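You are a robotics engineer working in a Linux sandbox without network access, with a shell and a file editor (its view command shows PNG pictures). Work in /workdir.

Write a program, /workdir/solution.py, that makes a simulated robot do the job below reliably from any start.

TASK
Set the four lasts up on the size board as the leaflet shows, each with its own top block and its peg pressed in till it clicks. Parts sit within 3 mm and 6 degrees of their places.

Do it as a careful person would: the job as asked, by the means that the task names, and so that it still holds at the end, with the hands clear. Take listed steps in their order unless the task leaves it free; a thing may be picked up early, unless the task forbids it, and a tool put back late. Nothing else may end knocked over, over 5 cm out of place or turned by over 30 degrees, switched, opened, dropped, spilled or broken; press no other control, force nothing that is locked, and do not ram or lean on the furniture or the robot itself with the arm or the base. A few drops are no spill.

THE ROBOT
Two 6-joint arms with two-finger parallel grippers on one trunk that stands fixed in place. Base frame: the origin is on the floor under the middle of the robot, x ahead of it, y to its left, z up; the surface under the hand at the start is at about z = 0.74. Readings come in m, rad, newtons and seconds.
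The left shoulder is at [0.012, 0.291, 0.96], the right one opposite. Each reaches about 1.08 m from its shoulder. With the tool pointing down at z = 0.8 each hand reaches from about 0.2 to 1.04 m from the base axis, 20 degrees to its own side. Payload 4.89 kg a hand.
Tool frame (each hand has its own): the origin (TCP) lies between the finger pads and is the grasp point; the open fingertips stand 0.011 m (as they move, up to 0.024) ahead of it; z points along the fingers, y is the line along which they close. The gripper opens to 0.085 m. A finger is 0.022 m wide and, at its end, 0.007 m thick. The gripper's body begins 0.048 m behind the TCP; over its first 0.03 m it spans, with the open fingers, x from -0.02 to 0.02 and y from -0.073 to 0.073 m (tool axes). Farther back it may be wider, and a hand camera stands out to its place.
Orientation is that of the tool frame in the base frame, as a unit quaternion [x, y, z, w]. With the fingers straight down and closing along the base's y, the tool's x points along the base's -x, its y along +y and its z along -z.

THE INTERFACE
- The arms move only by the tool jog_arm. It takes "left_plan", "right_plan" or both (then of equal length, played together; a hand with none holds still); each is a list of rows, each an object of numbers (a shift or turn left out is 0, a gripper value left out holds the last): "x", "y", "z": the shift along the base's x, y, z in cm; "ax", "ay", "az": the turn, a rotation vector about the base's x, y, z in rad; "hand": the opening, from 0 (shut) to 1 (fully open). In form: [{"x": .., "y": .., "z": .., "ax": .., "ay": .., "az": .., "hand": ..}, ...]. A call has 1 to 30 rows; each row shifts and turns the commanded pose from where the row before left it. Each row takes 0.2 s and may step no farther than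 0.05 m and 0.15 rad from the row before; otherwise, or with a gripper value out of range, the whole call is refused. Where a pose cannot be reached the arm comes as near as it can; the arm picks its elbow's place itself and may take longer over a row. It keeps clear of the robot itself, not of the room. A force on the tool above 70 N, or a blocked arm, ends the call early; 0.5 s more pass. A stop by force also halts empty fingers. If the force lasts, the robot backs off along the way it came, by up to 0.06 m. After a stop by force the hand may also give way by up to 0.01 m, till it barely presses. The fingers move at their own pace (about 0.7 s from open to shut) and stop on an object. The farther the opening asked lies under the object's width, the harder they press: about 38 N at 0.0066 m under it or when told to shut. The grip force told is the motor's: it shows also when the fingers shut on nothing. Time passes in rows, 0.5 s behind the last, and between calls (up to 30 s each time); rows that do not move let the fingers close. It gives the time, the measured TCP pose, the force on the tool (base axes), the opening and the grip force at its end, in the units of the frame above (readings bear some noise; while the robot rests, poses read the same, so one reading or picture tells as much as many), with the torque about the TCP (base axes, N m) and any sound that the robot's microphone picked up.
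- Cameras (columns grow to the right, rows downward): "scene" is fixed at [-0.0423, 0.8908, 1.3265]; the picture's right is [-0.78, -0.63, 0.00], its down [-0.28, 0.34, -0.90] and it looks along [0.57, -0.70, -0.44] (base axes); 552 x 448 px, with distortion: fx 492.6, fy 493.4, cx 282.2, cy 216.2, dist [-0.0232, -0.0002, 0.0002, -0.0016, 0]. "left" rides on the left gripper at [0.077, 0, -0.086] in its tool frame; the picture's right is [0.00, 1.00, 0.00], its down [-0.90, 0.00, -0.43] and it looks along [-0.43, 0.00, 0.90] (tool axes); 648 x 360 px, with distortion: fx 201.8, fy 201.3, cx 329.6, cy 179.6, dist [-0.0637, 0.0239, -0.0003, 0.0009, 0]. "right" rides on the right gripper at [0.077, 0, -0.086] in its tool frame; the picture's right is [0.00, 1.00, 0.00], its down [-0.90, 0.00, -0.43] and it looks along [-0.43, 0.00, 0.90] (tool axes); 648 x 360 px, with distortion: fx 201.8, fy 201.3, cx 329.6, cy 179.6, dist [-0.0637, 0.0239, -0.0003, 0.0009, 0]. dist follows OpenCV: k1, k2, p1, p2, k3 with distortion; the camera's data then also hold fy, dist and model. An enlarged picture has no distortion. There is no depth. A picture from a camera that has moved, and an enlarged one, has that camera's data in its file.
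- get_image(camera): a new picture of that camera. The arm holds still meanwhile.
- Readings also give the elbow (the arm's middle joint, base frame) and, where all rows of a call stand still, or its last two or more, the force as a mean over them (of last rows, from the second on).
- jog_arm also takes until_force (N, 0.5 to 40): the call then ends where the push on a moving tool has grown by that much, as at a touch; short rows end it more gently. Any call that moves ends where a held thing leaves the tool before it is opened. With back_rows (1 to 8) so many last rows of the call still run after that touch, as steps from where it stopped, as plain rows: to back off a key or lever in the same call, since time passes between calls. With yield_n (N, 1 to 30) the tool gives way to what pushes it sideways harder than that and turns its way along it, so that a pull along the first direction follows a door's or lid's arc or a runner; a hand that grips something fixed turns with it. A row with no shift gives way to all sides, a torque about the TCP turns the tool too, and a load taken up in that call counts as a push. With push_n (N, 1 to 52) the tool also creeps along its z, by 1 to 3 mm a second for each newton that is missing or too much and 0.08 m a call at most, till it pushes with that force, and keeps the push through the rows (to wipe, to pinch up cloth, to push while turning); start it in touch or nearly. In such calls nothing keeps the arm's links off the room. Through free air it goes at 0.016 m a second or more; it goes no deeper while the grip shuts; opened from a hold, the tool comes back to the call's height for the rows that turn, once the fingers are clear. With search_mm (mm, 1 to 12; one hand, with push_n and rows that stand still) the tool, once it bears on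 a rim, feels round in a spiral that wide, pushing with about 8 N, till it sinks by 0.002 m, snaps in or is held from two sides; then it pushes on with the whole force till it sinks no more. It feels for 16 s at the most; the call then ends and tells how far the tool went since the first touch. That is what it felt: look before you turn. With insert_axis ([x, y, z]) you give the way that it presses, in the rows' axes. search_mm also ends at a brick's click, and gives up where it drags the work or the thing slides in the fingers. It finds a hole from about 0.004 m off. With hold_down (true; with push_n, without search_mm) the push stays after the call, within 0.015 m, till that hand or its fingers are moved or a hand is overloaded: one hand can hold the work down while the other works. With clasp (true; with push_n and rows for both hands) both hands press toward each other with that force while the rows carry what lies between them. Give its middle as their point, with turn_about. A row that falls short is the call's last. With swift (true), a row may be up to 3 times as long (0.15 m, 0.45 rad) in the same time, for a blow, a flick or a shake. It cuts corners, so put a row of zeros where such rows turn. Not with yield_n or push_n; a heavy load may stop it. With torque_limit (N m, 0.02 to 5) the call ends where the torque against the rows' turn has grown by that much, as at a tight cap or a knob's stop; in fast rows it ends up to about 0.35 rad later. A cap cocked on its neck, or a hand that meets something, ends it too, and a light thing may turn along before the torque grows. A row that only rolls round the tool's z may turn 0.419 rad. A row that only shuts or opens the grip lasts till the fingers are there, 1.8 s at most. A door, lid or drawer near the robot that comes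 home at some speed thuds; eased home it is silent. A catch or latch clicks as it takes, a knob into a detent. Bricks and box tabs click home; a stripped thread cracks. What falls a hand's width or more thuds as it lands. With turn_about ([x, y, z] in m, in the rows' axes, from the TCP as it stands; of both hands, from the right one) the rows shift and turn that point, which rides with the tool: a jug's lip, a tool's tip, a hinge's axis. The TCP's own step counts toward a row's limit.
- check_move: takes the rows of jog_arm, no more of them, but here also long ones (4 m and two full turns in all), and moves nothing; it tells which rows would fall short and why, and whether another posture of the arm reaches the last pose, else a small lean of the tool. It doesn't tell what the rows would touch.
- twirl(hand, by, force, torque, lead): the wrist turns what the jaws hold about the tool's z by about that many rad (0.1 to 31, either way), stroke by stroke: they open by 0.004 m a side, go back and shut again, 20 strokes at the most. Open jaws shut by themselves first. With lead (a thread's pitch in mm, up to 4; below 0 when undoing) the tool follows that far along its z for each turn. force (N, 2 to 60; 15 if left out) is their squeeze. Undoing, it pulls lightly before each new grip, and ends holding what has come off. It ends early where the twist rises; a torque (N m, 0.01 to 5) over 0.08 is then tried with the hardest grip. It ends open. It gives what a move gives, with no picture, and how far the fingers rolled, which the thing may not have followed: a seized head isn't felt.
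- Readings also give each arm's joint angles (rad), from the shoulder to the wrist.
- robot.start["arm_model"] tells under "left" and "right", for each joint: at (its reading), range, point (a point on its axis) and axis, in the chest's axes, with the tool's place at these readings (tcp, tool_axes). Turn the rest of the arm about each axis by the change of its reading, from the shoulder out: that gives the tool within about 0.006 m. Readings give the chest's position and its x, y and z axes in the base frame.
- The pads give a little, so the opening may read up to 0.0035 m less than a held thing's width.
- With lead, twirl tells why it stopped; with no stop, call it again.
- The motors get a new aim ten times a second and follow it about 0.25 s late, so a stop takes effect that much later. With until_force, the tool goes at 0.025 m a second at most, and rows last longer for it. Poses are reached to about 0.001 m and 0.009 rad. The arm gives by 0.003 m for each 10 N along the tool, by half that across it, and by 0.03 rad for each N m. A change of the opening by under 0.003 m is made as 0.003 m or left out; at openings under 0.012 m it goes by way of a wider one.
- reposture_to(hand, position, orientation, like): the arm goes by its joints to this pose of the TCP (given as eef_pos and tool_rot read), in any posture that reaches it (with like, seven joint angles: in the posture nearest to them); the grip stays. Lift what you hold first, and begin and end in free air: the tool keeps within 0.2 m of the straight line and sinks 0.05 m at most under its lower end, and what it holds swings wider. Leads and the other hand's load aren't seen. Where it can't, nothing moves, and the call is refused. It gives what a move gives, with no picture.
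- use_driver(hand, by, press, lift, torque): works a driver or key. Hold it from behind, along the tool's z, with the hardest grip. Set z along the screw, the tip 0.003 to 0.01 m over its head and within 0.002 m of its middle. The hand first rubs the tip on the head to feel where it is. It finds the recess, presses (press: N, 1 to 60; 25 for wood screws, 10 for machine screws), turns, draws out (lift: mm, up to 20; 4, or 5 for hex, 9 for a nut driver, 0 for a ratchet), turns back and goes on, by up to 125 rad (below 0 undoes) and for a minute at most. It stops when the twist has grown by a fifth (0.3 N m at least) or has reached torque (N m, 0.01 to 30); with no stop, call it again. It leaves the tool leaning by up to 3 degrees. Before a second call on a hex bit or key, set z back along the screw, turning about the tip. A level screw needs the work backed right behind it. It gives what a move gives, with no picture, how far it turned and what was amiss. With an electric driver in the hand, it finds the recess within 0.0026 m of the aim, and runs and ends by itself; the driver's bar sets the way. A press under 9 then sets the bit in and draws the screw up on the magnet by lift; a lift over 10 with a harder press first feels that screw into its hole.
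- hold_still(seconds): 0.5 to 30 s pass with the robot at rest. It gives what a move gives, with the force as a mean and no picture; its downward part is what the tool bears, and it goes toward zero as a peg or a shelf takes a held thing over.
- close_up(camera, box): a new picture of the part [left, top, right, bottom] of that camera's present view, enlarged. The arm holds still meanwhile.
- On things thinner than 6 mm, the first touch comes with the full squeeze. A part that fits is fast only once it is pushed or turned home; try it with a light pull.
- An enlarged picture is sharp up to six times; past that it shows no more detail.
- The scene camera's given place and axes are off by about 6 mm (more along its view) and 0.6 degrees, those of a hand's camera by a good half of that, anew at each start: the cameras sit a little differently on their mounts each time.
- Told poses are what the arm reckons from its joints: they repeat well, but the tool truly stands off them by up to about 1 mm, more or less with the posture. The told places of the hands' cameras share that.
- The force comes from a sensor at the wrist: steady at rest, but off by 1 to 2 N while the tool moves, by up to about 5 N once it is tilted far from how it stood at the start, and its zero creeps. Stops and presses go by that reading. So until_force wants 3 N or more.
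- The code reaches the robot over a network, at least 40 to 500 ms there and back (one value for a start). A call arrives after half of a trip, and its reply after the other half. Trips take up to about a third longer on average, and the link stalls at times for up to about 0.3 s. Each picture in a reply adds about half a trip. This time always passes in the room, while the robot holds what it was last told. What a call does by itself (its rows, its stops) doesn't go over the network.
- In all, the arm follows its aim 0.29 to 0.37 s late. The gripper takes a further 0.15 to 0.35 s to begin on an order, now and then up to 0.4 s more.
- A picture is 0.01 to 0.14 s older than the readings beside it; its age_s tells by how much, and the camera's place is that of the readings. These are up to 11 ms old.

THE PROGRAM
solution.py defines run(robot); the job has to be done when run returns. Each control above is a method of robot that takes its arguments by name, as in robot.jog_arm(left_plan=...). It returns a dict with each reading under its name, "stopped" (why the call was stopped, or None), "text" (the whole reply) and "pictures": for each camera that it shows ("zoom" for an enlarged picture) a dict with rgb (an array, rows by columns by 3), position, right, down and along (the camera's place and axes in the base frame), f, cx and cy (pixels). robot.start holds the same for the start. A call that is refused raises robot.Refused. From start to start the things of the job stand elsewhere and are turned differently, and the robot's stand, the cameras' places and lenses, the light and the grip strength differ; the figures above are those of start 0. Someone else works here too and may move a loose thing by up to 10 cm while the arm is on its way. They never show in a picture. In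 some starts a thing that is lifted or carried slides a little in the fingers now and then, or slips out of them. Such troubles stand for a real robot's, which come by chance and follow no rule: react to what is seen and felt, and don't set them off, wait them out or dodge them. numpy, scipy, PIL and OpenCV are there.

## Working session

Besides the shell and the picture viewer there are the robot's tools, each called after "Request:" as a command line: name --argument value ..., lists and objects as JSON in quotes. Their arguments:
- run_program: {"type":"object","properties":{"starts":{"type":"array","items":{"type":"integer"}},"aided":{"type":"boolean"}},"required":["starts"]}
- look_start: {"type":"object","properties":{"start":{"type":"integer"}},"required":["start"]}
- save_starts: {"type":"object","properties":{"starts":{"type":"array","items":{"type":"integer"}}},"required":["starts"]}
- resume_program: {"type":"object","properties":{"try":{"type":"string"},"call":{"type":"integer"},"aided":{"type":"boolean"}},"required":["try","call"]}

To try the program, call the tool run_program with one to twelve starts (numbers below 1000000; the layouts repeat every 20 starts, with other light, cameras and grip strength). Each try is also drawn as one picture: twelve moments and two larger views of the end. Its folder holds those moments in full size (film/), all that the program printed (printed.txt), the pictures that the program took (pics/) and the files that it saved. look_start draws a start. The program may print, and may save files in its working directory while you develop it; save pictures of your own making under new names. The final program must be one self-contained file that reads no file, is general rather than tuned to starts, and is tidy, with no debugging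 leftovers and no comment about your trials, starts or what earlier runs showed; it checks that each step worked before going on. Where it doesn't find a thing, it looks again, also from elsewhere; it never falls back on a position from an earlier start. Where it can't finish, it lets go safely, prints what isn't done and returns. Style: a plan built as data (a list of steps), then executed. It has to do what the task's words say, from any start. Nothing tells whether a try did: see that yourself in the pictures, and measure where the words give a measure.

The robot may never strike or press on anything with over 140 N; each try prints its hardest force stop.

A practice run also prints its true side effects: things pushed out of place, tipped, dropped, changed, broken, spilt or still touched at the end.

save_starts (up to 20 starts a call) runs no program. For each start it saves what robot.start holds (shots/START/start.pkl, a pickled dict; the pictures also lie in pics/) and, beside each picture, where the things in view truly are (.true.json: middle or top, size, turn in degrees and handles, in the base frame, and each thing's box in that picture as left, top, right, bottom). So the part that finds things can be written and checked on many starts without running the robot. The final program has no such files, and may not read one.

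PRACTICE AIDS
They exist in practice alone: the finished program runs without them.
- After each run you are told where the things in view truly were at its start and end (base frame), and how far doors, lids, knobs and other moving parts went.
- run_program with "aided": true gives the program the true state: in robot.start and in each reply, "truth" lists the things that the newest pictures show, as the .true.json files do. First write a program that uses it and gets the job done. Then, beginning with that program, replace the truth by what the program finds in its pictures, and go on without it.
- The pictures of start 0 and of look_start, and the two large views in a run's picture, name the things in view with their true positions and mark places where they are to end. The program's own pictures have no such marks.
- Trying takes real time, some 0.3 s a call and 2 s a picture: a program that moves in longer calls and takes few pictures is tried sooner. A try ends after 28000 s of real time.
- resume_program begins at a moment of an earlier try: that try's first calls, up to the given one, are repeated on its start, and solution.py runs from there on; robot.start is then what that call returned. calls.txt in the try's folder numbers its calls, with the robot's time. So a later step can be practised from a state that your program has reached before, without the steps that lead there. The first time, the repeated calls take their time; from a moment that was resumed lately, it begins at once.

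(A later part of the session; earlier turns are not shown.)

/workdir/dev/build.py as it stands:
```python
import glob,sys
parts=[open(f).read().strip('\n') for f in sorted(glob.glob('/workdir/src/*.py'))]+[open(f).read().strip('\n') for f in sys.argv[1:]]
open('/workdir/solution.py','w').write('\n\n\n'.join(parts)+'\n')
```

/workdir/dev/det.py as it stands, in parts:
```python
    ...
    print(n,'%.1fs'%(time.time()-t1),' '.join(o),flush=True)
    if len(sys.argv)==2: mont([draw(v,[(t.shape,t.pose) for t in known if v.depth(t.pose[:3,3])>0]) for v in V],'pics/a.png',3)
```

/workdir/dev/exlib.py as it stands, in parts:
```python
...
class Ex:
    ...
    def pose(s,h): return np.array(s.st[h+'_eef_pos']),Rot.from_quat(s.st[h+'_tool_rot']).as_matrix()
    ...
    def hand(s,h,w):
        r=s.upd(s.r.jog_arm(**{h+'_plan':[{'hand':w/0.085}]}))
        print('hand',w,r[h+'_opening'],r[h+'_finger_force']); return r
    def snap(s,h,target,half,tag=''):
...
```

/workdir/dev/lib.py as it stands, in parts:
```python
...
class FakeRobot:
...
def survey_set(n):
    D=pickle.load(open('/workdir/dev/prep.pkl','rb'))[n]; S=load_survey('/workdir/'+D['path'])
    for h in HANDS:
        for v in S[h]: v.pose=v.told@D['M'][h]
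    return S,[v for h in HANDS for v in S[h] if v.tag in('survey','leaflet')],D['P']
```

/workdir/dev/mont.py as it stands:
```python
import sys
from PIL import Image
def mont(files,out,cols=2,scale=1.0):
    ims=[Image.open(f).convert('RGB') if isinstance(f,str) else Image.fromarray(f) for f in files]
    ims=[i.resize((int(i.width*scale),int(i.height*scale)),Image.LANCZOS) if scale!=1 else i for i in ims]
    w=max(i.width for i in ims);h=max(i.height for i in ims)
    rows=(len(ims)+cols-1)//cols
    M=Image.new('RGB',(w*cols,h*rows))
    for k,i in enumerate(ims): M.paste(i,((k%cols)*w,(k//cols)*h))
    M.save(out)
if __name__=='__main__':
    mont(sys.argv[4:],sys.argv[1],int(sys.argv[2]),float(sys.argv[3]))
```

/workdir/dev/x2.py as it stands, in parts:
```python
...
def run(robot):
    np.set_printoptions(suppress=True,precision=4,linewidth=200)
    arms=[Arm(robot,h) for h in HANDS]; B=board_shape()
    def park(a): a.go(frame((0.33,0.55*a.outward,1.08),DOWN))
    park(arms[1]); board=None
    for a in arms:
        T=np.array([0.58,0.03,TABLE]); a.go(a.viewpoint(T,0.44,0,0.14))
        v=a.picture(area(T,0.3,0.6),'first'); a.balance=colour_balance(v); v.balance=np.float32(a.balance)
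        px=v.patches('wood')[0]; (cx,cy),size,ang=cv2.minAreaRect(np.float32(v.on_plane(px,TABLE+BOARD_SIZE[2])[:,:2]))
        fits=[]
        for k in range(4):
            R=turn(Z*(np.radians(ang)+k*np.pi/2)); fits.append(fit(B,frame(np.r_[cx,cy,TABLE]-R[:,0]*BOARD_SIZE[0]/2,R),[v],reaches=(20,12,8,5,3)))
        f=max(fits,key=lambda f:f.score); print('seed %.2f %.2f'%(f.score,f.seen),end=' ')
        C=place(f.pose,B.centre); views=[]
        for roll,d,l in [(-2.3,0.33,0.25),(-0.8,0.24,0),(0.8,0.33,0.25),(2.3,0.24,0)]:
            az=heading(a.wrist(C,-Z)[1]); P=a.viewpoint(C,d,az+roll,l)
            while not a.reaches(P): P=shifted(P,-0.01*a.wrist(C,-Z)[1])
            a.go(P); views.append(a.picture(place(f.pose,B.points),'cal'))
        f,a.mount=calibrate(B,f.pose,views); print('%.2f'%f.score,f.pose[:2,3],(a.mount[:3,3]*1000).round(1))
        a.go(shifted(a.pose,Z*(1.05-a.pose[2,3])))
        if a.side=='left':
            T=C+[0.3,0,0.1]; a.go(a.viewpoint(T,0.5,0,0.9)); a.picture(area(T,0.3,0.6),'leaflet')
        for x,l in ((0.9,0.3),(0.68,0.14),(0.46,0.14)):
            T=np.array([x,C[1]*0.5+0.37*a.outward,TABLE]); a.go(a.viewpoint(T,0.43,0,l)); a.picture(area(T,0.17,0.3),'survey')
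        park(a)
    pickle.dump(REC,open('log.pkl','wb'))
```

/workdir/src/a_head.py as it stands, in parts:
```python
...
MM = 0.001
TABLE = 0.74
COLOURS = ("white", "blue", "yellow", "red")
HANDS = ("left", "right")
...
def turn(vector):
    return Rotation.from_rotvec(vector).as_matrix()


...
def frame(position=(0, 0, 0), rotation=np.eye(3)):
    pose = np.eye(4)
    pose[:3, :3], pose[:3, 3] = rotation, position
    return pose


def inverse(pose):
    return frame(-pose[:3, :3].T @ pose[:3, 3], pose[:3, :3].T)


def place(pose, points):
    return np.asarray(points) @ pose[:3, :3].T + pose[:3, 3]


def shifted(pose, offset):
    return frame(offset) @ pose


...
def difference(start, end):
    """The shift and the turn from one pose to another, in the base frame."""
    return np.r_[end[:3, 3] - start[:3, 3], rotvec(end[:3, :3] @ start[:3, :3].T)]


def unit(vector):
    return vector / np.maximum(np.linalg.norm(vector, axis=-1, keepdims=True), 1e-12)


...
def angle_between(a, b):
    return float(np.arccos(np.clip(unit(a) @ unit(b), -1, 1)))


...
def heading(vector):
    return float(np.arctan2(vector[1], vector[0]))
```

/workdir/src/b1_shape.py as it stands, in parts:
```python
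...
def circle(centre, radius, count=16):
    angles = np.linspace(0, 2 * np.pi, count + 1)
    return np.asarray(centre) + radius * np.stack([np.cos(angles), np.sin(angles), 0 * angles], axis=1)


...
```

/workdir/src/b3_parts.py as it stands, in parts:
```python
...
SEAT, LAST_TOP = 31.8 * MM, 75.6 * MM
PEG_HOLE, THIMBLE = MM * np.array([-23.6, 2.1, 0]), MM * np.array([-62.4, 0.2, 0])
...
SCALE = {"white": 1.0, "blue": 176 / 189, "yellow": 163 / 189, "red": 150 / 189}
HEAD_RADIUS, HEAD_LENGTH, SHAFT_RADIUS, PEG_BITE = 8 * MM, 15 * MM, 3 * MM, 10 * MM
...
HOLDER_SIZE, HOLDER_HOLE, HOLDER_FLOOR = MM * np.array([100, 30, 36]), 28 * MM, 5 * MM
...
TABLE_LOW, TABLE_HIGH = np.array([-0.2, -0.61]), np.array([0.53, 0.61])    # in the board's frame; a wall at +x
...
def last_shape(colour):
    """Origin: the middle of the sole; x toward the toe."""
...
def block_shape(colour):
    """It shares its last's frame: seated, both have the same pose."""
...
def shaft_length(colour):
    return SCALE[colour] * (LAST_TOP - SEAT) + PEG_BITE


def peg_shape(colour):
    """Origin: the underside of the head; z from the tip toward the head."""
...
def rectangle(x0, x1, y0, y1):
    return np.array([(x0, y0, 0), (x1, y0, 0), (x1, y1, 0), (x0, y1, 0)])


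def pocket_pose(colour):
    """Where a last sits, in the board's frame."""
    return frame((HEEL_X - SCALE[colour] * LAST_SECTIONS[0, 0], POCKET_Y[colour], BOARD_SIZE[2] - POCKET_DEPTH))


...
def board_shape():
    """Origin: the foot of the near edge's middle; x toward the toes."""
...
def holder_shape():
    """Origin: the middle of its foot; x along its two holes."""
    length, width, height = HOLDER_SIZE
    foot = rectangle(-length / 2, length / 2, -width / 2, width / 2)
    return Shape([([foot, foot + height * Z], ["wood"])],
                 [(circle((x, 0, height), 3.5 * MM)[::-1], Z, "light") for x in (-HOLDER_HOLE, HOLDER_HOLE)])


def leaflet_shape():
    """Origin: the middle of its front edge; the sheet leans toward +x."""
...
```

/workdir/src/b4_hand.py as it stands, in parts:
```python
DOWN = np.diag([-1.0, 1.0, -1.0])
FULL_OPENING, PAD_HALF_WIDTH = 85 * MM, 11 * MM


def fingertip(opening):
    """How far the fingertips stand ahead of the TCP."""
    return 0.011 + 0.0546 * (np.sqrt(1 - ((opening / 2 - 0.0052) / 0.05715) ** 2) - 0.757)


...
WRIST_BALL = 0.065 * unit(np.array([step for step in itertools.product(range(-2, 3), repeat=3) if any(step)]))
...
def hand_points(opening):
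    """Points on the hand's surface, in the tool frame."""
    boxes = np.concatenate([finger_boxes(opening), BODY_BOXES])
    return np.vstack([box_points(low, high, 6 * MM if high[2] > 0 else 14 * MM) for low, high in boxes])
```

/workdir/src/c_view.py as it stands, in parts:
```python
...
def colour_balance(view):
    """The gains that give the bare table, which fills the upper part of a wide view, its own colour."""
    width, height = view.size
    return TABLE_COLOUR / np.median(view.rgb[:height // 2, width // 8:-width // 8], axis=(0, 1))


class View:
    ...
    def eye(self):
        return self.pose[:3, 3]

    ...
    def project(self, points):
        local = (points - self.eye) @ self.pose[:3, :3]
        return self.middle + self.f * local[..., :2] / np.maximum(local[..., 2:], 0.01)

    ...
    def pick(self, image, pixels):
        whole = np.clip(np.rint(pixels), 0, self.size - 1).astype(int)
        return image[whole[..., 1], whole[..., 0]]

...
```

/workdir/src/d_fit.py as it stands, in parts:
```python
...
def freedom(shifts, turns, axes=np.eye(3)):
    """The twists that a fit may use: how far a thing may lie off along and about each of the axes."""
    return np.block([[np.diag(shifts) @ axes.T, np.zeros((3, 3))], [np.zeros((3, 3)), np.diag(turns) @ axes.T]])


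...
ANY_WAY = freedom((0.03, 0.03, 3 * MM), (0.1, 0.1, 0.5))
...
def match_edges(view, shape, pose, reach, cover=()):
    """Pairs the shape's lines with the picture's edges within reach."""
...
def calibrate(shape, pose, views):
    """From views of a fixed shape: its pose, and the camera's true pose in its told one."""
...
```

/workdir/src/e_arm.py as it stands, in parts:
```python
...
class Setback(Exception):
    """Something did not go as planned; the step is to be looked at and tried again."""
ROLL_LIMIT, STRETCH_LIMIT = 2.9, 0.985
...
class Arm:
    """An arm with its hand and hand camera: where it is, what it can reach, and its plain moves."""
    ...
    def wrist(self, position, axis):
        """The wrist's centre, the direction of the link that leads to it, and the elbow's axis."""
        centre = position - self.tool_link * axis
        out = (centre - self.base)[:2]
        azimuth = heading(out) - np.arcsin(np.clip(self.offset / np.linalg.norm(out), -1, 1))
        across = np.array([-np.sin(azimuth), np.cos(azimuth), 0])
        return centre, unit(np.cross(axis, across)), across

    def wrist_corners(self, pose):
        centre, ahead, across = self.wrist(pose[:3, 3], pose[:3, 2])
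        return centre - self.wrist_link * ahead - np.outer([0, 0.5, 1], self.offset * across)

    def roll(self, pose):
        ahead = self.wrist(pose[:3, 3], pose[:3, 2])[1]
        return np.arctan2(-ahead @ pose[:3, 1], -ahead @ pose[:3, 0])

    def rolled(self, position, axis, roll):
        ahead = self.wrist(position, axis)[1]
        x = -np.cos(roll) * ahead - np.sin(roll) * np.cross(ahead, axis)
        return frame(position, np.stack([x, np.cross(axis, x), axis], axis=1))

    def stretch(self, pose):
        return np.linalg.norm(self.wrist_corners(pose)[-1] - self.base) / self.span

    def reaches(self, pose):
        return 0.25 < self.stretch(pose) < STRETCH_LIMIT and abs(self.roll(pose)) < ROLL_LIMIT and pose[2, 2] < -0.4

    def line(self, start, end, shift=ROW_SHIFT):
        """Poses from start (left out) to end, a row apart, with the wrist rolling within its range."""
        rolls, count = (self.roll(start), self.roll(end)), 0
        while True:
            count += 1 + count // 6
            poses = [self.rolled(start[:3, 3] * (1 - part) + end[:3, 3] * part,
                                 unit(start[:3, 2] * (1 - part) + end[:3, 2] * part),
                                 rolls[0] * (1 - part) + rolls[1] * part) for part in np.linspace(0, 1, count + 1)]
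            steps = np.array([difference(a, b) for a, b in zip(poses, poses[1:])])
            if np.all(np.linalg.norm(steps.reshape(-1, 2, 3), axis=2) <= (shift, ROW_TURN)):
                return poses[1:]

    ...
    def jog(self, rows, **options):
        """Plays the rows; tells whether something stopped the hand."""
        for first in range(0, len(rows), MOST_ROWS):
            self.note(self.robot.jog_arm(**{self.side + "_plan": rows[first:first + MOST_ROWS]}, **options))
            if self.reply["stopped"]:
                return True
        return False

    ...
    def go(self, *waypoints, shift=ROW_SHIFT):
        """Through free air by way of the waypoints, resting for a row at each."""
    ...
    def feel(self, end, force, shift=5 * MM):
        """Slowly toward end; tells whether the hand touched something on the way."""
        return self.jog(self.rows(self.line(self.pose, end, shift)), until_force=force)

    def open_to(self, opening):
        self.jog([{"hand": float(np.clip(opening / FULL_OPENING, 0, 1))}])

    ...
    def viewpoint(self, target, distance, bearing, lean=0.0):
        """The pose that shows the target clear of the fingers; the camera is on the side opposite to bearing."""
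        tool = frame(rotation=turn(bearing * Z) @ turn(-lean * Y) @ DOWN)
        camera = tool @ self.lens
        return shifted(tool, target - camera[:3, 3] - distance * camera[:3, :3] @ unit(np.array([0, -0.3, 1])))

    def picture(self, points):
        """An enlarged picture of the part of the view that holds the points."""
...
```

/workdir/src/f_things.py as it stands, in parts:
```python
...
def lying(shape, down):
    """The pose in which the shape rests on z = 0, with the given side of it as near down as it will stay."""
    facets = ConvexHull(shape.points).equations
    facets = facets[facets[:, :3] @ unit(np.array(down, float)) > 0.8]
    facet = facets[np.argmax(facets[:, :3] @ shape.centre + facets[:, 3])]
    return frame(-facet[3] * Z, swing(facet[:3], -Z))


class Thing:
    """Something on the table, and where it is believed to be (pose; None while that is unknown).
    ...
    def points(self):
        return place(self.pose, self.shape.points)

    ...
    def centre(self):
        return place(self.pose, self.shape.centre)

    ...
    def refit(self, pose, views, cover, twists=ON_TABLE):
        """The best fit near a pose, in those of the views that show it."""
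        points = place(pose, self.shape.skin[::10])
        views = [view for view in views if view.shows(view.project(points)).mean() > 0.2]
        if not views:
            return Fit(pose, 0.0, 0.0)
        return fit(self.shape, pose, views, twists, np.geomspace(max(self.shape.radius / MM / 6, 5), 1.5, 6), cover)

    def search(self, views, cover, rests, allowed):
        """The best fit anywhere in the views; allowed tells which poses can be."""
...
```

```bash
cd /workdir && cat > src/g_parts.py <<'E'
# ---------------------------------------------------------------- the parts, and how each kind is gripped

Grip = namedtuple("Grip", "pose width cost")    # pose: the tool's, in the part's frame
LEANS = np.radians([0, 15, -15, 30, -30, 45, -45])


def pinches(spot, across, down, bite, width, lean):
    """The two tool poses that pinch a spot. The fingers close along across, lean from down about that
    line, and reach down by bite past the spot."""
    along = turn(lean * across) @ down
    sine, cosine = abs(np.sin(lean)), np.cos(lean)
    chord = min(bite / max(sine, 1e-6), 2 * PAD_HALF_WIDTH) / cosine
    ahead = np.sign(lean) * np.cross(across, down)
    tip = (spot + (bite - PAD_HALF_WIDTH * sine) * down
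           + (bite * sine / cosine - chord / 2 + PAD_HALF_WIDTH * cosine) * ahead)
    return [frame(tip - fingertip(width) * along, np.stack([np.cross(y, along), y, along], axis=1))
            for y in (across, -across)]


class Part(Thing):
    """A thing to be fitted to another (base); seat is its place in that one's frame."""

    def __init__(self, name, colour, shape, base, seat, rests, falls):
        super().__init__(name, shape, colour, rests, [lying(shape, down) for down in falls])
        self.colour, self.scale, self.base, self.seat = colour, SCALE[colour], base, seat

    def targets(self):
        """The poses at which the hand may let go of it, in the base's frame."""
        return [self.seat]


class Last(Part):
    def __init__(self, colour, board):
        super().__init__(f"{colour} last", colour, last_shape(colour), board, pocket_pose(colour), [frame()], (Y, -Y))

    def grips(self, pose):
        """Across the neck above the heel, best with the camera over the toe."""
        spot, width = self.scale * MM * np.array([-58, 0.8, 60]), self.scale * 27.5 * MM
        return [Grip(tool, width, 6 * lean ** 2 + 0.7 * (tool[0, 0] < 0))
                for lean in LEANS for tool in pinches(spot, Y, -Z, self.scale * 13 * MM, width, lean)]


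class Block(Part):
    def __init__(self, colour, last):
        shape = block_shape(colour)
        super().__init__(f"{colour} top block", colour, shape, last, frame(), [lying(shape, -Z)], (Y, -Y, -X, X + Z))

    def grips(self, pose):
        """Across the ridge, with the fingers ahead of the back face."""
        back, width = self.shape.points[:, 0].min(), self.scale * 28.5 * MM
        return [Grip(tool, width, 15 * lean ** 2 + 200 * abs(ahead) + 0.3 * (tool[0, 0] < 0))
                for lean in LEANS for ahead in MM * np.array([0, 3, 6, -3])
                for tool in pinches(np.array([back + PAD_HALF_WIDTH + 2.5 * MM + ahead, self.scale * 2.3 * MM,
                                              self.scale * 64 * MM]), Y, -Z, self.scale * 8 * MM, width, lean)]


class Peg(Part):
    ENTRY = 24 * MM    # how deep the hand puts it in before letting go

    def __init__(self, colour, block):
        shape, self.length = peg_shape(colour), shaft_length(colour)
        super().__init__(f"{colour} peg", colour, shape, block, frame(SCALE[colour] * (PEG_HOLE + LAST_TOP * Z)),
                         [lying(shape, X), frame((HOLDER_FLOOR + self.length) * Z)], [Z])

    def gap(self, pose, other):
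        axis = np.outer([HEAD_LENGTH, -self.length], Z)
        return np.linalg.norm(place(pose, axis) - place(other, axis), axis=1).max()

    def targets(self):
        return [self.seat @ frame((self.length - self.ENTRY) * Z, turn(spin * Z)) for spin in np.radians(range(0, 360, 20))]

    def grips(self, pose):
        """By the head; of a lying peg with the hand leaning, so that it can stand the peg up."""
        spot, width, down = HEAD_LENGTH / 2 * Z, 2 * HEAD_RADIUS, -pose[2, :3]
        if abs(down[2]) > 0.7:
            ways = [(turn(spin * Z) @ Y, -Z, lean) for spin in np.radians(range(0, 180, 30)) for lean in LEANS[:5]]
        else:
            ways = [(unit(np.cross(down, Z)), down, lean) for lean in np.radians([0, -20, 20, -30, -40, 40, -50])]
        grips = []
        for across, down, lean in ways:
            for tool in pinches(spot, across, down, 6.3 * MM, width, lean):
                sight = angle_between(spot - place(tool, CAMERA_PLACE), -Z)
                grips.append(Grip(tool, width, 2 * lean ** 2 + 15 * max(0.4 - sight, 0)))
        return grips


E
cat >> src/b4_hand.py <<'E'



E
python3 - <<'E'
p='/workdir/src/b4_hand.py'; s=open(p).read().rstrip('\n')+'\n\n\n'
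s=s.replace("FULL_OPENING, PAD_HALF_WIDTH = 85 * MM, 11 * MM","FULL_OPENING, PAD_HALF_WIDTH = 85 * MM, 11 * MM\nCAMERA_PLACE = MM * np.array([77, 0, -86])")
s="# ---------------------------------------------------------------- the hand's shape\n\n"+s
open(p,'w').write(s)
p='/workdir/src/e_arm.py'; s=open(p).read()
s=s.replace('''    def line(self''','''    def body(self, pose, opening):
        """Points on the hand and the wrist."""
        return np.vstack([place(pose, hand_points(round(opening, 3))), *(self.wrist_corners(pose)[:, None] + WRIST_BALL)])

    def line(self''')
open(p,'w').write(s.rstrip('\n')+'\n\n\n')
E
cat > src/h_plan.py <<'E'
# ---------------------------------------------------------------- choosing grips and routes

Move = namedtuple("Move", "cost arm grip opening base target")    # target: the part's pose in base's frame
HOVER, CRUISE = 0.07, TABLE + 0.125


class Relief:
    """The heights of the things and the wall as seen from above, widened by three margins."""
    LOW, HIGH, CELL = np.array([0.1, -0.9]), np.array([1.3, 0.9]), 1.5 * MM
    MARGINS = (1, 3, 8)    # cells

    def __init__(self, board, things):
        heights = np.zeros(self.cells(self.HIGH)[::-1] + 1, np.float32)
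        for thing in things:
            corners = thing.points[thing.shape.faces[thing.shape.normals @ thing.pose[2, :3] > 0]]
            corners = corners[np.argsort(corners[:, :, 2].max(axis=1))]
            layer = np.zeros_like(heights)
            for cells, top in zip(self.cells(corners), corners[:, :, 2].max(axis=1)):
                cv2.fillConvexPoly(layer, cells, float(top))
            heights = np.maximum(heights, layer)
        cv2.fillConvexPoly(heights, self.cells(place(board.pose, rectangle(TABLE_HIGH[0], 2, -1, 1))), 2.0)
        self.layers = [np.maximum(cv2.dilate(heights, cv2.getStructuringElement(cv2.MORPH_ELLIPSE, (2 * k + 1,) * 2))
                                  + (k - 1) * self.CELL, TABLE) for k in self.MARGINS]

    def cells(self, points):
        return np.int32(np.rint((np.clip(points[..., :2], self.LOW, self.HIGH) - self.LOW) / self.CELL))

    def room(self, points):
        """How many of the margins the points keep, there and all the way up; 0 where they touch."""
        column, row = self.cells(points).T
        return sum(np.all(points[:, 2] > layer[row, column]) for layer in self.layers)


def strain(arm, pose, opening, relief):
    """The cost of coming down to a pose from above; infinite where that can't be done."""
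    above = shifted(pose, (HOVER + 0.03) * Z)
    if not (arm.reaches(pose) and arm.reaches(above)):
        return np.inf
    return ((np.inf, 3, 1, 0)[relief.room(arm.body(pose, opening))] + 1.5 * angle_between(pose[:3, 2], -Z) ** 2
            + 15 * max(arm.stretch(above) - 0.9, 0) + 2 * max(abs(arm.roll(pose)) - 2.5, 0)
            + 2 * max(-arm.outward * pose[1, 3], 0))


def best_move(arms, part, pose, base, targets, relief):
    """The best way to carry a part from a pose to one of the targets in one grip, or None."""
    picks = []
    for arm, grip in itertools.product(arms, part.grips(pose)):
        cost, opening = min((strain(arm, pose @ grip.pose, grip.width + spare, relief) + extra, grip.width + spare)
                            for spare, extra in ((18 * MM, 0), (12 * MM, 0.5), (7 * MM, 1.5)))
        picks.append((grip.cost + cost, arm, grip, opening))
    best = Move(np.inf, *5 * [None])
    for (cost, arm, grip, opening), target in itertools.product(sorted(picks, key=lambda pick: pick[0]), targets):
        if cost >= best.cost:
            break
        cost += max(strain(arm, base.pose @ target @ grip.pose, grip.width + spare, relief) for spare in (0, RELEASE))
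        if cost < best.cost:
            best = Move(cost, arm, grip, opening, base, target)
    return best if best.arm else None


RELEASE = 10 * MM
E
cat > dev/plantest.py <<'E'
exec(open('dev/lib.py').read())
def scene(n):
    P=pickle.load(open('/workdir/dev/prep.pkl','rb'))[n]['P']; return P
print(list(scene(20)))
board=Thing('board',board_shape(),'wood'); leaf=Thing('leaflet',leaflet_shape(),'paper'); H=[Thing('holder',holder_shape(),'wood') for _ in 'ab']
L=[Last(c,board) for c in COLOURS]; Bk=[Block(c,l) for c,l in zip(COLOURS,L)]; Pg=[Peg(c,b) for c,b in zip(COLOURS,Bk)]
things=[board,leaf]+H+L+Bk+Pg
import os
cache=pickle.load(open('dev/poses.pkl','rb')) if os.path.exists('dev/poses.pkl') else {}
for n in map(int,sys.argv[1:]):
    if n not in cache:
        S,V,P=survey_set(n); board.pose=P['board']; known=[board]
        for t in [leaf]+L+H+Bk+Pg:
            def allowed(p):
                c=place(p,t.shape.centre); l=place(inverse(board.pose),c)[:2]
                return np.all(l>TABLE_LOW-0.1)&np.all(l<TABLE_HIGH) and not any(k.name==t.name and np.linalg.norm(k.centre-c)<0.05 for k in known)
            t.pose=t.search([v for v in V if (v.tag=='leaflet')==(t.name=='leaflet')],known,[shifted(r,TABLE*Z) for r in t.rests],allowed).pose; known.append(t)
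        cache[n]=[t.pose for t in things]; pickle.dump(cache,open('dev/poses.pkl','wb'))
    for t,p in zip(things,cache[n]): t.pose=p
    R=FakeRobot(n); arms=[Arm(R,h) for h in HANDS]; o=[]; t0=time.time()
    for p in L+Bk+Pg:
        m=best_move(arms,p,p.pose,p.base,p.targets(),Relief(board,[t for t in things if t is not p]))
        if m is None: o.append(p.name[0]+p.name.split()[-1][0].upper()+' NONE')
        else: o.append('%s%s%.1f/%d%s'%(p.name[0]+p.name.split()[-1][0].upper(),m.arm.side[0],m.cost,np.degrees(angle_between((p.pose@m.grip.pose)[:3,2],-Z)),'t' if m.grip.pose[0,0]>0 else 'h'))
        p.pose=p.base.pose@p.seat
    print(n,'%.1fs'%(time.time()-t0),*o,flush=True)
E
python3 dev/plantest.py $(seq 20 39)
```

```text
['board', 'leaflet', 'white last', 'blue last', 'yellow last', 'red last', 'white block', 'blue block', 'yellow block', 'red block', 'white peg', 'blue peg', 'yellow peg', 'red peg']
20 1.4s wLl0.3/0t bLr0.3/0t yLl0.7/0h rLr0.3/0t wBr1.9/0h bBl2.0/0t yBr1.9/0t rBl1.9/0h wPl0.2/0t bPr0.0/0h yPr3.4/29h rPl2.2/19h
21 1.4s wLl0.4/0t bLr0.7/0h yLl0.5/0t rLr0.2/0t wBr2.0/0h bBl1.9/0t yBr1.9/0h rBl1.9/0h wPl0.4/0t bPr0.0/0h yPr2.3/29h rP NONE
22 1.3s wLl0.9/0h bLl0.6/0t yLl0.7/0h rLr1.0/0h wBr2.2/0t bBl1.9/0t yBr2.6/0h rBl1.9/0h wPl0.2/0h bPr0.0/0h yPr2.4/29h rP NONE
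23 1.4s wLl0.8/0h bLr0.2/0t yLl0.7/0h rLr0.4/0t wBr1.9/0h bBl1.9/0h yBr1.9/0t rBl1.9/0h wPl0.1/0h bPr0.1/0h yPr2.5/30h rPl2.6/39h
24 1.4s wLl0.8/0h bLr0.2/0t yLl0.7/0t rLr1.0/0t wBr1.9/0h bBl1.9/0h yBr1.9/0t rBl1.9/0h wPl0.1/0h bPr0.1/0h yPr2.5/19t rPl2.2/19t
25 1.4s wLl0.2/0t bLl0.7/0t yLl0.7/0h rLr0.3/0t wBr1.9/0h bBl1.9/0h yBr1.9/0t rBl1.9/0h wPl0.2/0t bPr0.0/0t yP NONE rPl2.2/19t
26 1.5s wLl0.3/0t bLr0.5/0t yLl0.7/0h rLr0.3/0t wBr1.9/0h bBl2.0/0t yBr2.0/0t rBl1.9/0h wPl0.3/0h bPr0.0/0h yPr2.3/30h rP NONE
27 1.4s wLl1.0/0h bLr0.7/0h yLr0.7/0t rLr0.9/0h wBr3.3/0t bBl1.9/0t yBr2.0/0h rBl2.1/0h wPl0.3/0t bPr0.0/0h yPr2.3/19t rPl3.2/19t
28 1.4s wLl1.0/0t bLr0.7/0h yLl0.7/0h rLr0.3/0t wBr2.8/0h bBl2.0/0h yBr3.0/0t rBl3.4/0h wPl0.6/14t bPr0.0/0h yPr2.3/30h rPl2.2/19t
29 1.5s wLl0.5/0t bLr0.7/0h yLl0.7/0t rLr1.7/14h wB NONE bBl2.3/0h yBr2.3/0t rBl1.9/0h wPl0.5/14t bPr0.0/0h yPr2.4/29h rPl3.8/19h
30 1.4s wLl0.5/0t bLr0.8/0t yLl1.3/0h rLr1.8/14t wBr2.2/0h bBl1.9/0h yB NONE rBl1.9/0h wPl0.2/0t bPr0.2/0h yP NONE rPl2.2/19t
31 1.6s wLl0.8/0h bLr0.4/0t yLl0.8/0t rLr1.1/15t wBr1.9/0h bBl1.9/0h yBr2.1/0t rBl1.9/0h wPl0.1/0t bPr0.1/0h yPr2.5/30h rPl2.2/19t
32 1.5s wLl0.2/0t bLr0.3/0t yLl0.7/0h rLr0.3/0t wBr1.9/0h bB NONE yBr1.9/0t rBl1.9/0h wPl0.2/0t bPr0.0/0h yPr2.4/19t rPl2.8/29h
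33 1.4s wLl0.6/0t bLr0.6/0t yLl0.7/0h rLr1.3/0t wBr1.9/0h bBl3.3/0h yBr4.4/14t rB NONE wPl0.1/0h bPr0.1/0h yPr3.3/19h rPl5.2/19t
34 1.5s wLl1.0/0h bLr0.4/0t yLl0.7/0h rLr0.9/0h wB NONE bBl1.9/0t yBr1.9/0t rBl1.9/0h wPl0.3/0h bPr0.0/0h yPr2.3/19t rPl2.2/19t
35 1.5s wLl0.4/0t bLr0.7/0h yLl0.7/0h rLr1.1/0h wBr1.9/0h bBl2.0/0t yBr2.6/0h rBl1.9/0h wPl0.2/0h bPr0.0/0h yPr2.4/29h rPl2.2/19t
36 1.4s wLl1.0/0h bLr0.5/0t yLl0.7/0h rLr0.3/0t wBr1.9/0h bBl2.0/0h yBr2.3/0t rBl2.1/0h wPl0.3/0h bPr0.0/0h yPr3.3/19t rPl2.2/19t
37 1.6s wLl1.0/0h bLr0.4/0t yLl0.4/0t rLr0.9/0h wBr1.9/0h bBl2.0/0h yBr1.9/0t rBl2.3/0t wPl0.3/0h bPr0.0/0h yPr3.1/39h rPl2.2/19t
38 1.7s wLl0.2/0t bLr0.3/0t yLl0.5/0t rLr1.0/0h wBr1.9/0h bBl1.9/0h yBr1.9/0t rBl2.9/0h wPl0.2/0h bPr0.0/0h yPr2.4/30h rPl2.2/20t
39 1.6s wLl0.4/0t bLr0.7/0h yLl0.7/0h rLr0.7/0t wBr5.6/14h bBl2.0/0t yBr1.9/0h rBl1.9/0h wPl0.7/14t bPr0.0/0t yPr2.3/19t rPl5.2/19t
```

```bash
cd /workdir && cat > /tmp/why.py <<'E'
sys_argv=__import__('sys').argv; cases=sys_argv[1:]; del sys_argv[1:]
exec(open('dev/plantest.py').read())
ims=[]
for c in cases:
    n,name=c.split(':'); n=int(n)
    for t,p in zip(things,cache[n]): t.pose=p
    R=FakeRobot(n); arms=[Arm(R,h) for h in HANDS]
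    for p in L+Bk+Pg:
        if p.name[0]+p.name.split()[-1][0].upper()==name: break
        p.pose=p.base.pose@p.seat
    rel=Relief(board,[t for t in things if t is not p]); arm=arms[int(p.centre[1]<board.pose[1,3])]
    o=[]
    for g in p.grips(p.pose):
        T=p.pose@g.pose; pts=arm.body(T,g.width+7*MM); col,row=rel.cells(pts).T; bad=pts[:,2]<=rel.layers[0][row,col]
        s='%d:%s%s%s'%(np.degrees(angle_between(T[:3,2],-Z)),'S' if arm.stretch(shifted(T,0.1*Z))>STRETCH_LIMIT else '','R' if abs(arm.roll(T))>ROLL_LIMIT else '',('W' if rel.layers[0][row,col][bad].max()>1.5 else 'x%d'%(place(inverse(T),pts[bad])[:,2].max()*1000)) if bad.any() else '')
        if s not in o: o.append(s)
    print(c,p.centre.round(3),'wall %.3f'%(board.pose[0,3]+0.53),*o)
    full=Relief(board,things); im=cv2.applyColorMap(np.uint8(np.clip((full.layers[0]-TABLE)/0.1,0,1)*255),cv2.COLORMAP_TURBO)[...,::-1]
    cx,cy=full.cells(p.centre); im=cv2.getRectSubPix(np.ascontiguousarray(im),(240,240),(int(cx),int(cy))); cv2.circle(im,(120,120),25,(255,255,255)); im=np.ascontiguousarray(im.transpose(1,0,2)[::-1,::-1]); cv2.putText(im,c,(2,14),0,0.5,(255,255,255)); ims.append(im)
mont(ims,'pics/a.png',5)
E
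python3 /tmp/why.py 29:wB 30:yB 32:bB 33:rB 34:wB 21:rP 22:rP 25:yP 26:rP 30:yP | tail -10
```

```text
29:wB [ 0.955 -0.191  0.757] wall 1.144 0:S 14:S 14:Sx-73 14:Sx-86 14:Sx-99 14:Sx-60 29:S 29:Sx-47 29:Sx-48 45:S 45:Sx-38 45:Sx-47
30:yB [ 1.    -0.158  0.755] wall 1.144 0:S 0:Sx-81 14:Sx-90 14:Sx-81 14:Sx-78 14:Sx-101 14:S 29:Sx-78 29:Sx-81 29:S 45:Sx-78 45:Sx-81 45:Sx-74 45:Sx-73 45:S
32:bB [0.887 0.298 0.756] wall 0.994 0:x-28 0:Rx-28 0:x-12 0:Rx-12 14:SW 14:SRW 14:x-28 14:RW 14:x-12 14:Rx-12 14:x-22 14:Rx-22 29:SW 29:SRW 29:x-12 29:Rx-12 45:SW 45:SRW 45:x-12 45:Rx-12
33:rB [0.833 0.588 0.753] wall 1.094 0:R 0: 14:R 14: 30:R 30: 30:SR 30:S 45:R 45: 45:SR 45:S 45:SRW 45:SW
34:wB [ 0.834 -0.267  0.757] wall 0.994 0:x-29 0:x-13 14:x-47 14:x-29 14:x-13 29:W 29:x-13 45:SW 45:x-13
21:rP [0.857 0.331 0.748] wall 0.995 0: 19:W 19: 30:SW 39:SRW 39:SW 40: 50:SRW 50:SW
22:rP [0.705 0.487 0.748] wall 0.995 0: 19:x-12 19: 29:x-12 39:x-12 40: 50:x-12
25:yP [ 0.709 -0.141  0.748] wall 0.994 0:Rx-81 0: 19:Rx-81 19:x-78 19:R 19: 30:Rx23 30:x23 39:SRx-81 39:Sx-78 40:Rx-12 40:x-12 50:SRx-47 50:Sx-47
26:rP [0.766 0.104 0.748] wall 1.044 0:x23 19:x23 30:x23 39:x23 50:x23
30:yP [ 0.681 -0.103  0.748] wall 1.144 0:x23 19:x23 29:x23 39:x23 49:x23
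```

View /workdir/pics/a.png

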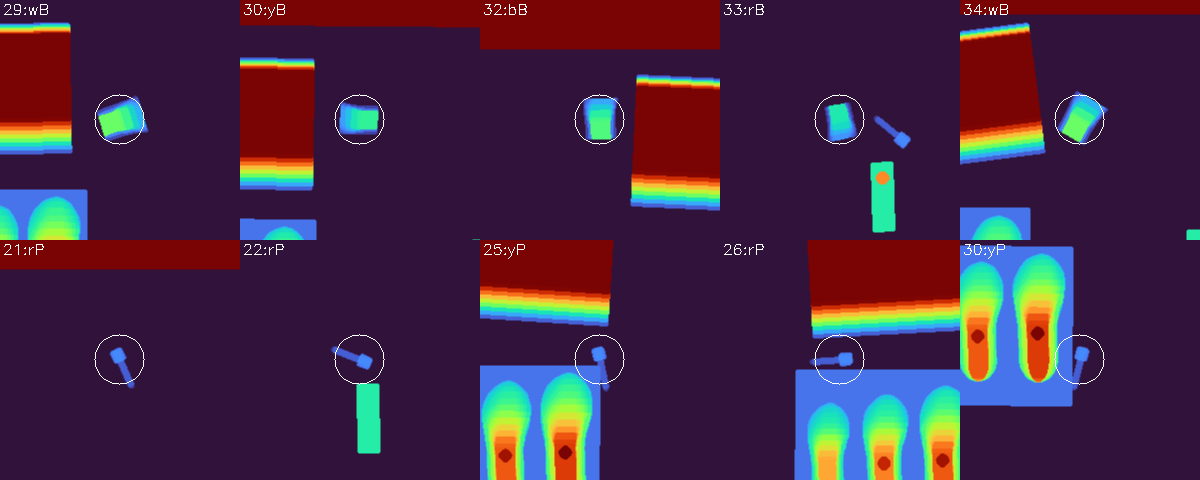

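```bash
cd /workdir && cat > src/i_scene.py <<'E'
# ---------------------------------------------------------------- the workplace: looking and getting about

Load = namedtuple("Load", "part hold")    # hold: the part's pose in the tool frame
BOARD_VIEWS = ((-2.3, 0.33, 0.25), (-0.8, 0.24, 0), (0.8, 0.33, 0.25), (2.3, 0.24, 0))    # roll, distance, lean
SURVEY = ((0.39, 0.3), (0.17, 0.14), (-0.05, 0.14))    # x in the board's frame, lean


def area(middle, depth, width):
    return np.r_[middle[:2], TABLE] + rectangle(-depth / 2, depth / 2, -width / 2, width / 2)


class Workplace:
    """The arms, the things, and what is known of where they are."""

    def __init__(self, robot):
        self.arms = [Arm(robot, side) for side in HANDS]
        self.board = Thing("board", board_shape(), "wood")
        self.leaflet = Thing("leaflet", leaflet_shape(), "paper")
        self.holders = [Thing("peg holder", holder_shape(), "wood") for _ in HANDS]
        self.lasts = [Last(colour, self.board) for colour in COLOURS]
        self.blocks = [Block(last.colour, last) for last in self.lasts]
        self.pegs = [Peg(block.colour, block) for block in self.blocks]
        self.loose = self.lasts + self.holders + self.blocks + self.pegs

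    def known(self, *without):
        return [thing for thing in [self.board, self.leaflet] + self.loose if thing.pose is not None and thing not in without]

    def relief(self, *without):
        return Relief(self.board, self.known(*without))

    def on_table(self, point):
        local = place(inverse(self.board.pose), point)[:2]
        return np.all((TABLE_LOW - 0.1 < local) & (local < TABLE_HIGH))

    # getting about

    def park(self, arm):
        goal = frame((0.33, 0.55 * arm.outward, 1.08), DOWN)
        if np.linalg.norm(difference(arm.pose, goal)) > 0.03:
            self.travel(arm, goal) if self.board.pose is not None else arm.go(goal)

    def travel(self, arm, goal, load=None):
        """Up, over the things, and down to the goal; the other arm gets out of the way first."""
        for other in self.arms:
            if other is not arm and goal[1, 3] * arm.outward < 0.54:
                self.park(other)
        relief = self.relief(load and load.part)

        def bulk(pose):
            body = arm.body(pose, arm.opening)
            return np.vstack([body, place(pose @ load.hold, load.part.shape.skin)]) if load else body

        def raised(pose, height):
            return shifted(pose, max(height - bulk(pose)[:, 2].min(), 0) * Z)

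        def drawn_back(pose):
            return shifted(pose, min(self.board.pose[0, 3] + 0.12 - pose[0, 3], 0) * X)

        for least, height, detour in itertools.product((3, 1), (CRUISE, CRUISE + 0.04, CRUISE + 0.17), (False, True)):
            start, end = raised(arm.pose, height), raised(goal, height)
            route = [start, drawn_back(start), drawn_back(end), end] if detour else [start, end]
            poses = [pose for a, b in zip(route, route[1:]) for pose in arm.line(a, b, 0.02)]
            if all(arm.stretch(pose) < STRETCH_LIMIT and relief.room(bulk(pose)) >= least for pose in poses):
                return arm.go(*route, goal)
        raise Setback(f"there is no free way for the {arm.side} hand")

    def look_from_afar(self, arm, target, distance, bearing, lean, points):
        """A picture of the points from a viewpoint, drawn back as far as the arm and the things demand."""
        pose = arm.viewpoint(target, distance, bearing, lean)
        relief = self.relief()
        for _ in range(30):
            if arm.reaches(pose) and relief.room(arm.body(pose, arm.opening)) == 3:
                break
            pose = shifted(pose, 0.01 * unit((arm.base - pose[:3, 3]) * (1, 1, 0)))
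        self.travel(arm, pose)
        return arm.picture(points)

    # finding things

    def find_board(self, arm):
        """Finds the board, and from views of it how the arm's camera sits on its mount."""
        shape, aim = self.board.shape, np.array([0.62, 0, TABLE])
        for offset in (0 * X, -0.12 * X, 0.12 * X, 0.2 * Y, -0.2 * Y):
            arm.go(arm.viewpoint(aim + offset, 0.46, 0, 0.14))
            view = arm.picture(area(aim + offset, 0.7, 1.2))
            arm.balance = view.balance = colour_balance(view)
            found = self.board.search([view], (), [frame(TABLE * Z)], lambda pose: True)
            if found.score > 0.25:
                self.board.pose, middle = found.pose, place(found.pose, shape.centre)
                facing = heading(arm.wrist(middle, -Z)[1])
                views = [self.look_from_afar(arm, middle, distance, facing + roll, lean, self.board.points)
                         for roll, distance, lean in BOARD_VIEWS]
                found, mount = calibrate(shape, found.pose, views)
                if found.score > 0.8:
                    self.board.pose, arm.mount = found.pose, mount
                    return
        raise Setback("the board is not to be seen")

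    def find_leaflet(self, arm):
        for offset in (0, 0.15, -0.15):
            aim = place(self.board.pose, (0.42, offset, 0.1))
            if self.find(self.leaflet, [self.look_from_afar(arm, aim, 0.5, 0, 0.9, area(aim, 0.6, 1.2))]):
                return
        raise Setback("the leaflet is not to be seen")

    def survey(self, arm, skew=0.0):
        """Pictures of the arm's side of the table."""
        aims = [(place(self.board.pose, (x, (0.38 - abs(skew) / 8) * arm.outward, 0)), lean) for x, lean in SURVEY]
        return [self.look_from_afar(arm, aim, 0.43, skew * arm.outward, lean, area(aim, 0.34, 0.6)) for aim, lean in aims]

    def find(self, thing, views):
        """Searches the views for a thing; tells whether it was there."""
        def allowed(pose):
            middle = place(pose, thing.shape.centre)
            return self.on_table(middle) and all(np.linalg.norm(twin.centre - middle) > 0.04
                                                 for twin in self.known(thing) if twin.name == thing.name)

        found = thing.search(views, self.known(thing), [shifted(rest, TABLE * Z) for rest in thing.rests], allowed)
        if found.score > FAIR:
            thing.pose = found.pose
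        return found.score > FAIR

    def take_stock(self):
        """Calibrates the cameras and finds everything."""
        views = []
        for arm in reversed(self.arms):
            self.park(self.arms[0] if arm is self.arms[1] else self.arms[1])
            self.find_board(arm)
            if self.leaflet.pose is None:
                self.find_leaflet(arm)
            views += self.survey(arm)
        for thing in self.loose:
            self.find(thing, views)


E
cat > dev/x3.py <<'E'
import pickle,time
np.set_printoptions(suppress=True,precision=2,linewidth=200)
def tname(t):
    n=t['name']
    if 'peg' in n and 'holder' not in n: return {60:'red',63:'yellow',66:'blue',69:'white'}.get(round(t['size'][2]*1000),'?')+' peg'
    if 'leaflet' in n: return 'leaflet'
    return n.split('-')[0]+(' last' if 'toed' in n else ' top block')
N=[0]
def show(view,items,tag):
    im=view.rgb; im=np.clip(im*(110/np.median(im.max(2))*0.9),0,255).astype(np.uint8)
    for shape,pose in items:
        e=match_edges(view,shape,pose,1.5*MM)
        for p,q in zip(view.project(e.points),e.misses):
            cv2.circle(im,(int(p[0]*8),int(p[1]*8)),8,(255,0,255) if np.isnan(q) else (255,255,0) if abs(q)<max(0.7*MM,1.2*e.pixel) else (255,0,0),-1,cv2.LINE_AA,3)
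    cv2.putText(im,tag,(3,14),0,0.5,(255,255,255)); N[0]+=1; cv2.imwrite('o%03d.png'%N[0],im[...,::-1])
def d6(a,b):
    d=difference(a,b); return np.r_[d[:3]*1000,np.degrees(d[3:])].round(2)
def terr(arm,robot,part,pose,reply):
    for t in reply.get('truth',[]):
        if tname(t)==part.name:
            P=part.shape.points; return ((place(pose,(P.min(0)+P.max(0))/2)-t['centre'])*1000).round(1), round(np.degrees(heading(pose[:3,0])),1),t['yaw']
def run(robot):
    w=Workplace(robot); w.take_stock(); print('stock',[t.name for t in w.loose if t.pose is None],w.arms[0].reply['t'])
    for part in w.lasts+w.blocks+w.pegs:
        m=best_move(w.arms,part,part.pose,part.base,part.targets(),w.relief(part))
        if m is None: print(part.name,'NONE'); continue
        arm=m.arm; print('==',part.name,arm.side,'%.1f'%m.cost,'t' if m.grip.pose[0,0]>0 else 'h',round(np.degrees(angle_between((part.pose@m.grip.pose)[:3,2],-Z))))
        w.travel(arm,shifted(part.pose@m.grip.pose,HOVER*Z))
        v=arm.picture(part.centre+1.5*part.shape.radius*np.vstack([np.eye(3),-np.eye(3)])); f=part.refit(part.pose,[v],w.known(part)); show(v,[(part.shape,f.pose)],part.name+' hover')
        print(' hover %.2f %.2f'%(f.score,f.seen),d6(part.pose,f.pose))
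        if f.score<0.5: continue
        part.pose=f.pose; G=part.pose@m.grip.pose; arm.open_to(m.opening); arm.go(shifted(G,0.03*Z)); t=arm.feel(G,8); print(' at',t,d6(G,arm.pose))
        arm.open_to(0); print(' width %.1f of %.1f'%(arm.opening*1000,m.grip.width*1000),arm.reply[arm.side+'_finger_force'],arm.force,d6(G,arm.pose))
        hold=inverse(m.grip.pose); arm.go(shifted(arm.pose,0.02*Z),shifted(arm.pose,HOVER*Z),shift=0.02)
        def inhand(v,hold,tag):
            f=part.refit(arm.pose@hold,[v],[],freedom((5*MM,1*MM,5*MM),(0.03,0.2,0.05),arm.pose[:3,:3])); new=inverse(arm.pose)@f.pose
            c=frame(place(m.grip.pose,(0,0,0.012))); print(' ',tag,'%.2f %.2f'%(f.score,f.seen),d6(hold@c,new@c),'open %.1f'%(arm.opening*1000),arm.force); return new
        v=arm.picture(place(arm.pose@hold,part.shape.points)); hold=inhand(v,hold,'lifted'); show(v,[(part.shape,arm.pose@hold)],'lifted')
        base=m.base; gap={Last:0.015,Block:0.05,Peg:Peg.ENTRY+0.008}[type(part)]
        goal=lambda: base.pose@m.target@inverse(hold)
        w.travel(arm,shifted(goal(),gap*Z+(0.002*X if type(part) is Block else 0)),Load(part,hold))
        for k in range(2):
            part.pose=arm.pose@hold
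            v=arm.picture(np.vstack([part.points,place(base.pose@m.target,part.shape.points) if type(part) is not Peg else base.points]) if type(part) is not Block else np.vstack([part.points,base.points])); hold=inhand(v,hold,'over'); part.pose=arm.pose@hold
            f=base.refit(base.pose,[v],w.known(base)); print('  base %.2f %.2f'%(f.score,f.seen),d6(base.pose,f.pose)); base.pose=f.pose
            show(v,[(part.shape,part.pose),(base.shape,base.pose)],'over')
            if type(part) is Block and k==0: arm.go(shifted(goal(),0.022*Z+0.002*X),shift=0.01)
            elif type(part) is Block: arm.go(shifted(goal(),0.02*Z))
            else: arm.go(shifted(goal(),gap*Z))
        t=arm.feel(shifted(goal(),-0.006*Z if type(part) is not Peg else 0*Z),8,3*MM); print(' down',t,d6(goal(),arm.pose),arm.force,arm.reply['text'][-160:] if t else '')
        arm.open_to(m.grip.width+RELEASE); arm.go(shifted(arm.pose,0.05*Z),shift=0.02)
        part.pose=base.pose@m.target
        if type(part) is Peg:
            top=place(base.pose@part.seat,HEAD_LENGTH*Z); arm.open_to(0); P=arm.rolled(top+fingertip(0)*Z,-Z,0); w.travel(arm,shifted(P,0.05*Z))
            v=arm.picture(base.centre+0.06*np.vstack([np.eye(3),-np.eye(3)])); show(v,[(base.shape,base.pose)],'peg in')
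            t=arm.feel(shifted(P,-0.004*Z),4); print(' head',t,d6(P,arm.pose),arm.force)
            for F in (10,20,35):
                arm.jog(5*[{}],push_n=F); print(' push',F,d6(P,arm.pose),arm.force,{k:x for k,x in arm.reply.items() if 'sound' in k},[l for l in arm.reply['text'].split('\n') if 'lick' in l or 'ound' in l])
            arm.go(shifted(P,0.05*Z)); arm.open_to(0.05); part.pose=base.pose@part.seat
        v=arm.picture(part.centre+1.2*part.shape.radius*np.vstack([np.eye(3),-np.eye(3)])); f=part.refit(part.pose,[v],w.known(part),ANY_WAY); show(v,[(part.shape,f.pose)],'after')
        print(' after %.2f %.2f'%(f.score,f.seen),d6(part.pose,f.pose))
    for a in w.arms: w.park(a)
E
python3 dev/build.py dev/x3.py
```

```text
(no output)
```

Request:
run_program --starts '[40]' --aided true

```text
start 40: the program crashed; ended at 387 s after 197 calls; force stops 0; side effects: none; picture: runs/012_start40/film.png
truly, at the start (base frame, m): red-toed last middle [0.497, -0.225, 0.77], turned -43.0 degrees; red-striped top block middle [0.782, 0.526, 0.758], turned 90.0 degrees; yellow-toed last middle [0.701, 0.301, 0.773], turned -17.0 degrees; yellow-striped top block middle [0.744, -0.307, 0.759], turned 172.0 degrees; blue-toed last middle [0.859, -0.414, 0.775], turned 65.0 degrees; blue-striped top block middle [0.669, 0.579, 0.761], turned -155.0 degrees; white-toed last middle [0.481, 0.445, 0.778], turned -14.0 degrees; white-striped top block middle [0.703, -0.201, 0.762], turned 105.0 degrees; locking peg middle [0.754, 0.441, 0.746], turned -85.0 degrees; locking peg middle [0.543, -0.376, 0.746], turned 119.0 degrees; locking peg middle [0.639, -0.393, 0.778], turned -90.0 degrees; locking peg middle [0.695, 0.473, 0.78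], turned -90.0 degrees
truly, at the end (base frame, m): red-toed last middle [0.626, 0.171, 0.78], turned 0.0 degrees; red-striped top block middle [0.625, 0.172, 0.799], turned 0.0 degrees; yellow-toed last middle [0.629, 0.087, 0.784], turned 0.0 degrees; yellow-striped top block middle [0.623, 0.087, 0.798], turned 0.0 degrees; blue-toed last middle [0.639, -0.002, 0.785], turned 0.0 degrees; blue-striped top block middle [0.633, -0.001, 0.8], turned 0.0 degrees; white-toed last middle [0.645, -0.092, 0.788], turned 0.0 degrees; white-striped top block middle [0.644, -0.091, 0.812], turned 3.0 degrees; locking peg middle [0.754, 0.441, 0.746], turned -85.0 degrees; locking peg middle [0.543, -0.376, 0.746], turned 119.0 degrees; locking peg middle [0.639, -0.393, 0.778], turned -90.0 degrees; locking peg middle [0.726, 0.355, 0.746], turned 96.0 degrees; last leaflet middle [0.925, 0.026, 0.873], turned -92.0 degrees
 0.    0.    0.    0.37]
  over 0.74 0.84 [ 0.16 -0.12 -0.19 -0.23  0.22 -0.14] open 28.5 [-0.4  0.   0.3]
  base 0.67 0.59 [-0.03 -0.14  0.    0.    0.   -0.05]
 down True [ 0.4   0.65  1.5  -0.02 -0.38 -0.13] [-0.1  0.2  2.2] opped in row 10 (right hand): the force on the tool changed by as much as was asked; the commanded pose now lies on the row's line, as far along as the tool got
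 after 0.44 1.00 [-13.14   1.1   12.56   0.82  17.    -0.09]
== red top block left 1.9 h 0
 hover 1.00 1.00 [-0.08  0.77 -0.    0.    0.   -1.04]
 at False [ 0.27 -0.08 -0.56 -0.   -0.16  0.1 ]
 width 27.4 of 22.6 40.9 [-0.03 -0.78  0.89] [ 0.27 -0.08 -0.56 -0.24  0.25 -0.3 ]
  lifted 1.00 0.45 [ 0.48 -0.09 -1.26  0.78  0.03 -0.38] open 27.4 [-0.2 -0.3 -0.2]
  over 0.71 0.62 [ 0.93 -0.05 -1.03 -0.04  0.22  0.21] open 27.4 [-0.3 -0.3 -0.1]
  base 0.90 0.50 [-0.38  0.75  0.    0.    0.   -0.47]
  over 0.60 0.62 [ 1.76  0.14 -2.4   0.2   0.75 -1.36] open 27.4 [-0.2 -0.7  0.4]
  base 0.94 0.52 [-0.06  0.25  0.    0.    0.   -0.05]
 down True [ 0.96 -0.2  14.73 -0.25 -0.26 -0.2 ] [ 0.  -0.2  0.4] stopped in row 5 (left hand): the force on the tool changed by as much as was asked; the commanded pose now lies on the row's line, as far along as the tool got
 after 0.47 0.88 [ 1.33  3.52 24.64  1.58 -9.13  4.57]
== white peg left 0.2 h 0
 hover 0.98 0.57 [ 0.03  0.44  0.    0.    0.   -0.  ]
 at False [-0.58 -0.34  0.6   0.16 -0.33  0.03]
 width 16.0 of 16.0 40.6 [-0.15 -0.55  0.71] [-0.68 -0.34  0.6   0.16 -0.33  0.03]
  lifted 0.95 0.73 [-1.33  0.09  1.55  0.51  1.03 -0.14] open 16.0 [-0.6 -0.2  0.1]
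Traceback (most recent call last):
  File "solution.py", line 1160, in run
    w.travel(arm,shifted(goal(),gap*Z+(0.002*X if type(part) is Block else 0)),Load(part,hold))
    ~~~~~~~~^^^^^^^^^^^^^^^^^^^^^^^^^^^^^^^^^^^^^^^^^^^^^^^^^^^^^^^^^^^^^^^^^^^^^^^^^^^^^^^^^^^
  File "solution.py", line 1048, in travel
    return arm.go(*route, goal)
           ~~~~~~^^^^^^^^^^^^^^
  File "solution.py", line 740, in go
    raise Setback(f"the {self.side} hand did not get where it was sent ({self.reply['stopped']})")
<run_path>.Setback: the left hand did not get where it was sent (stopped in row 11 (left hand): the held thing left the tool; the commanded pose is now the measured one)
```

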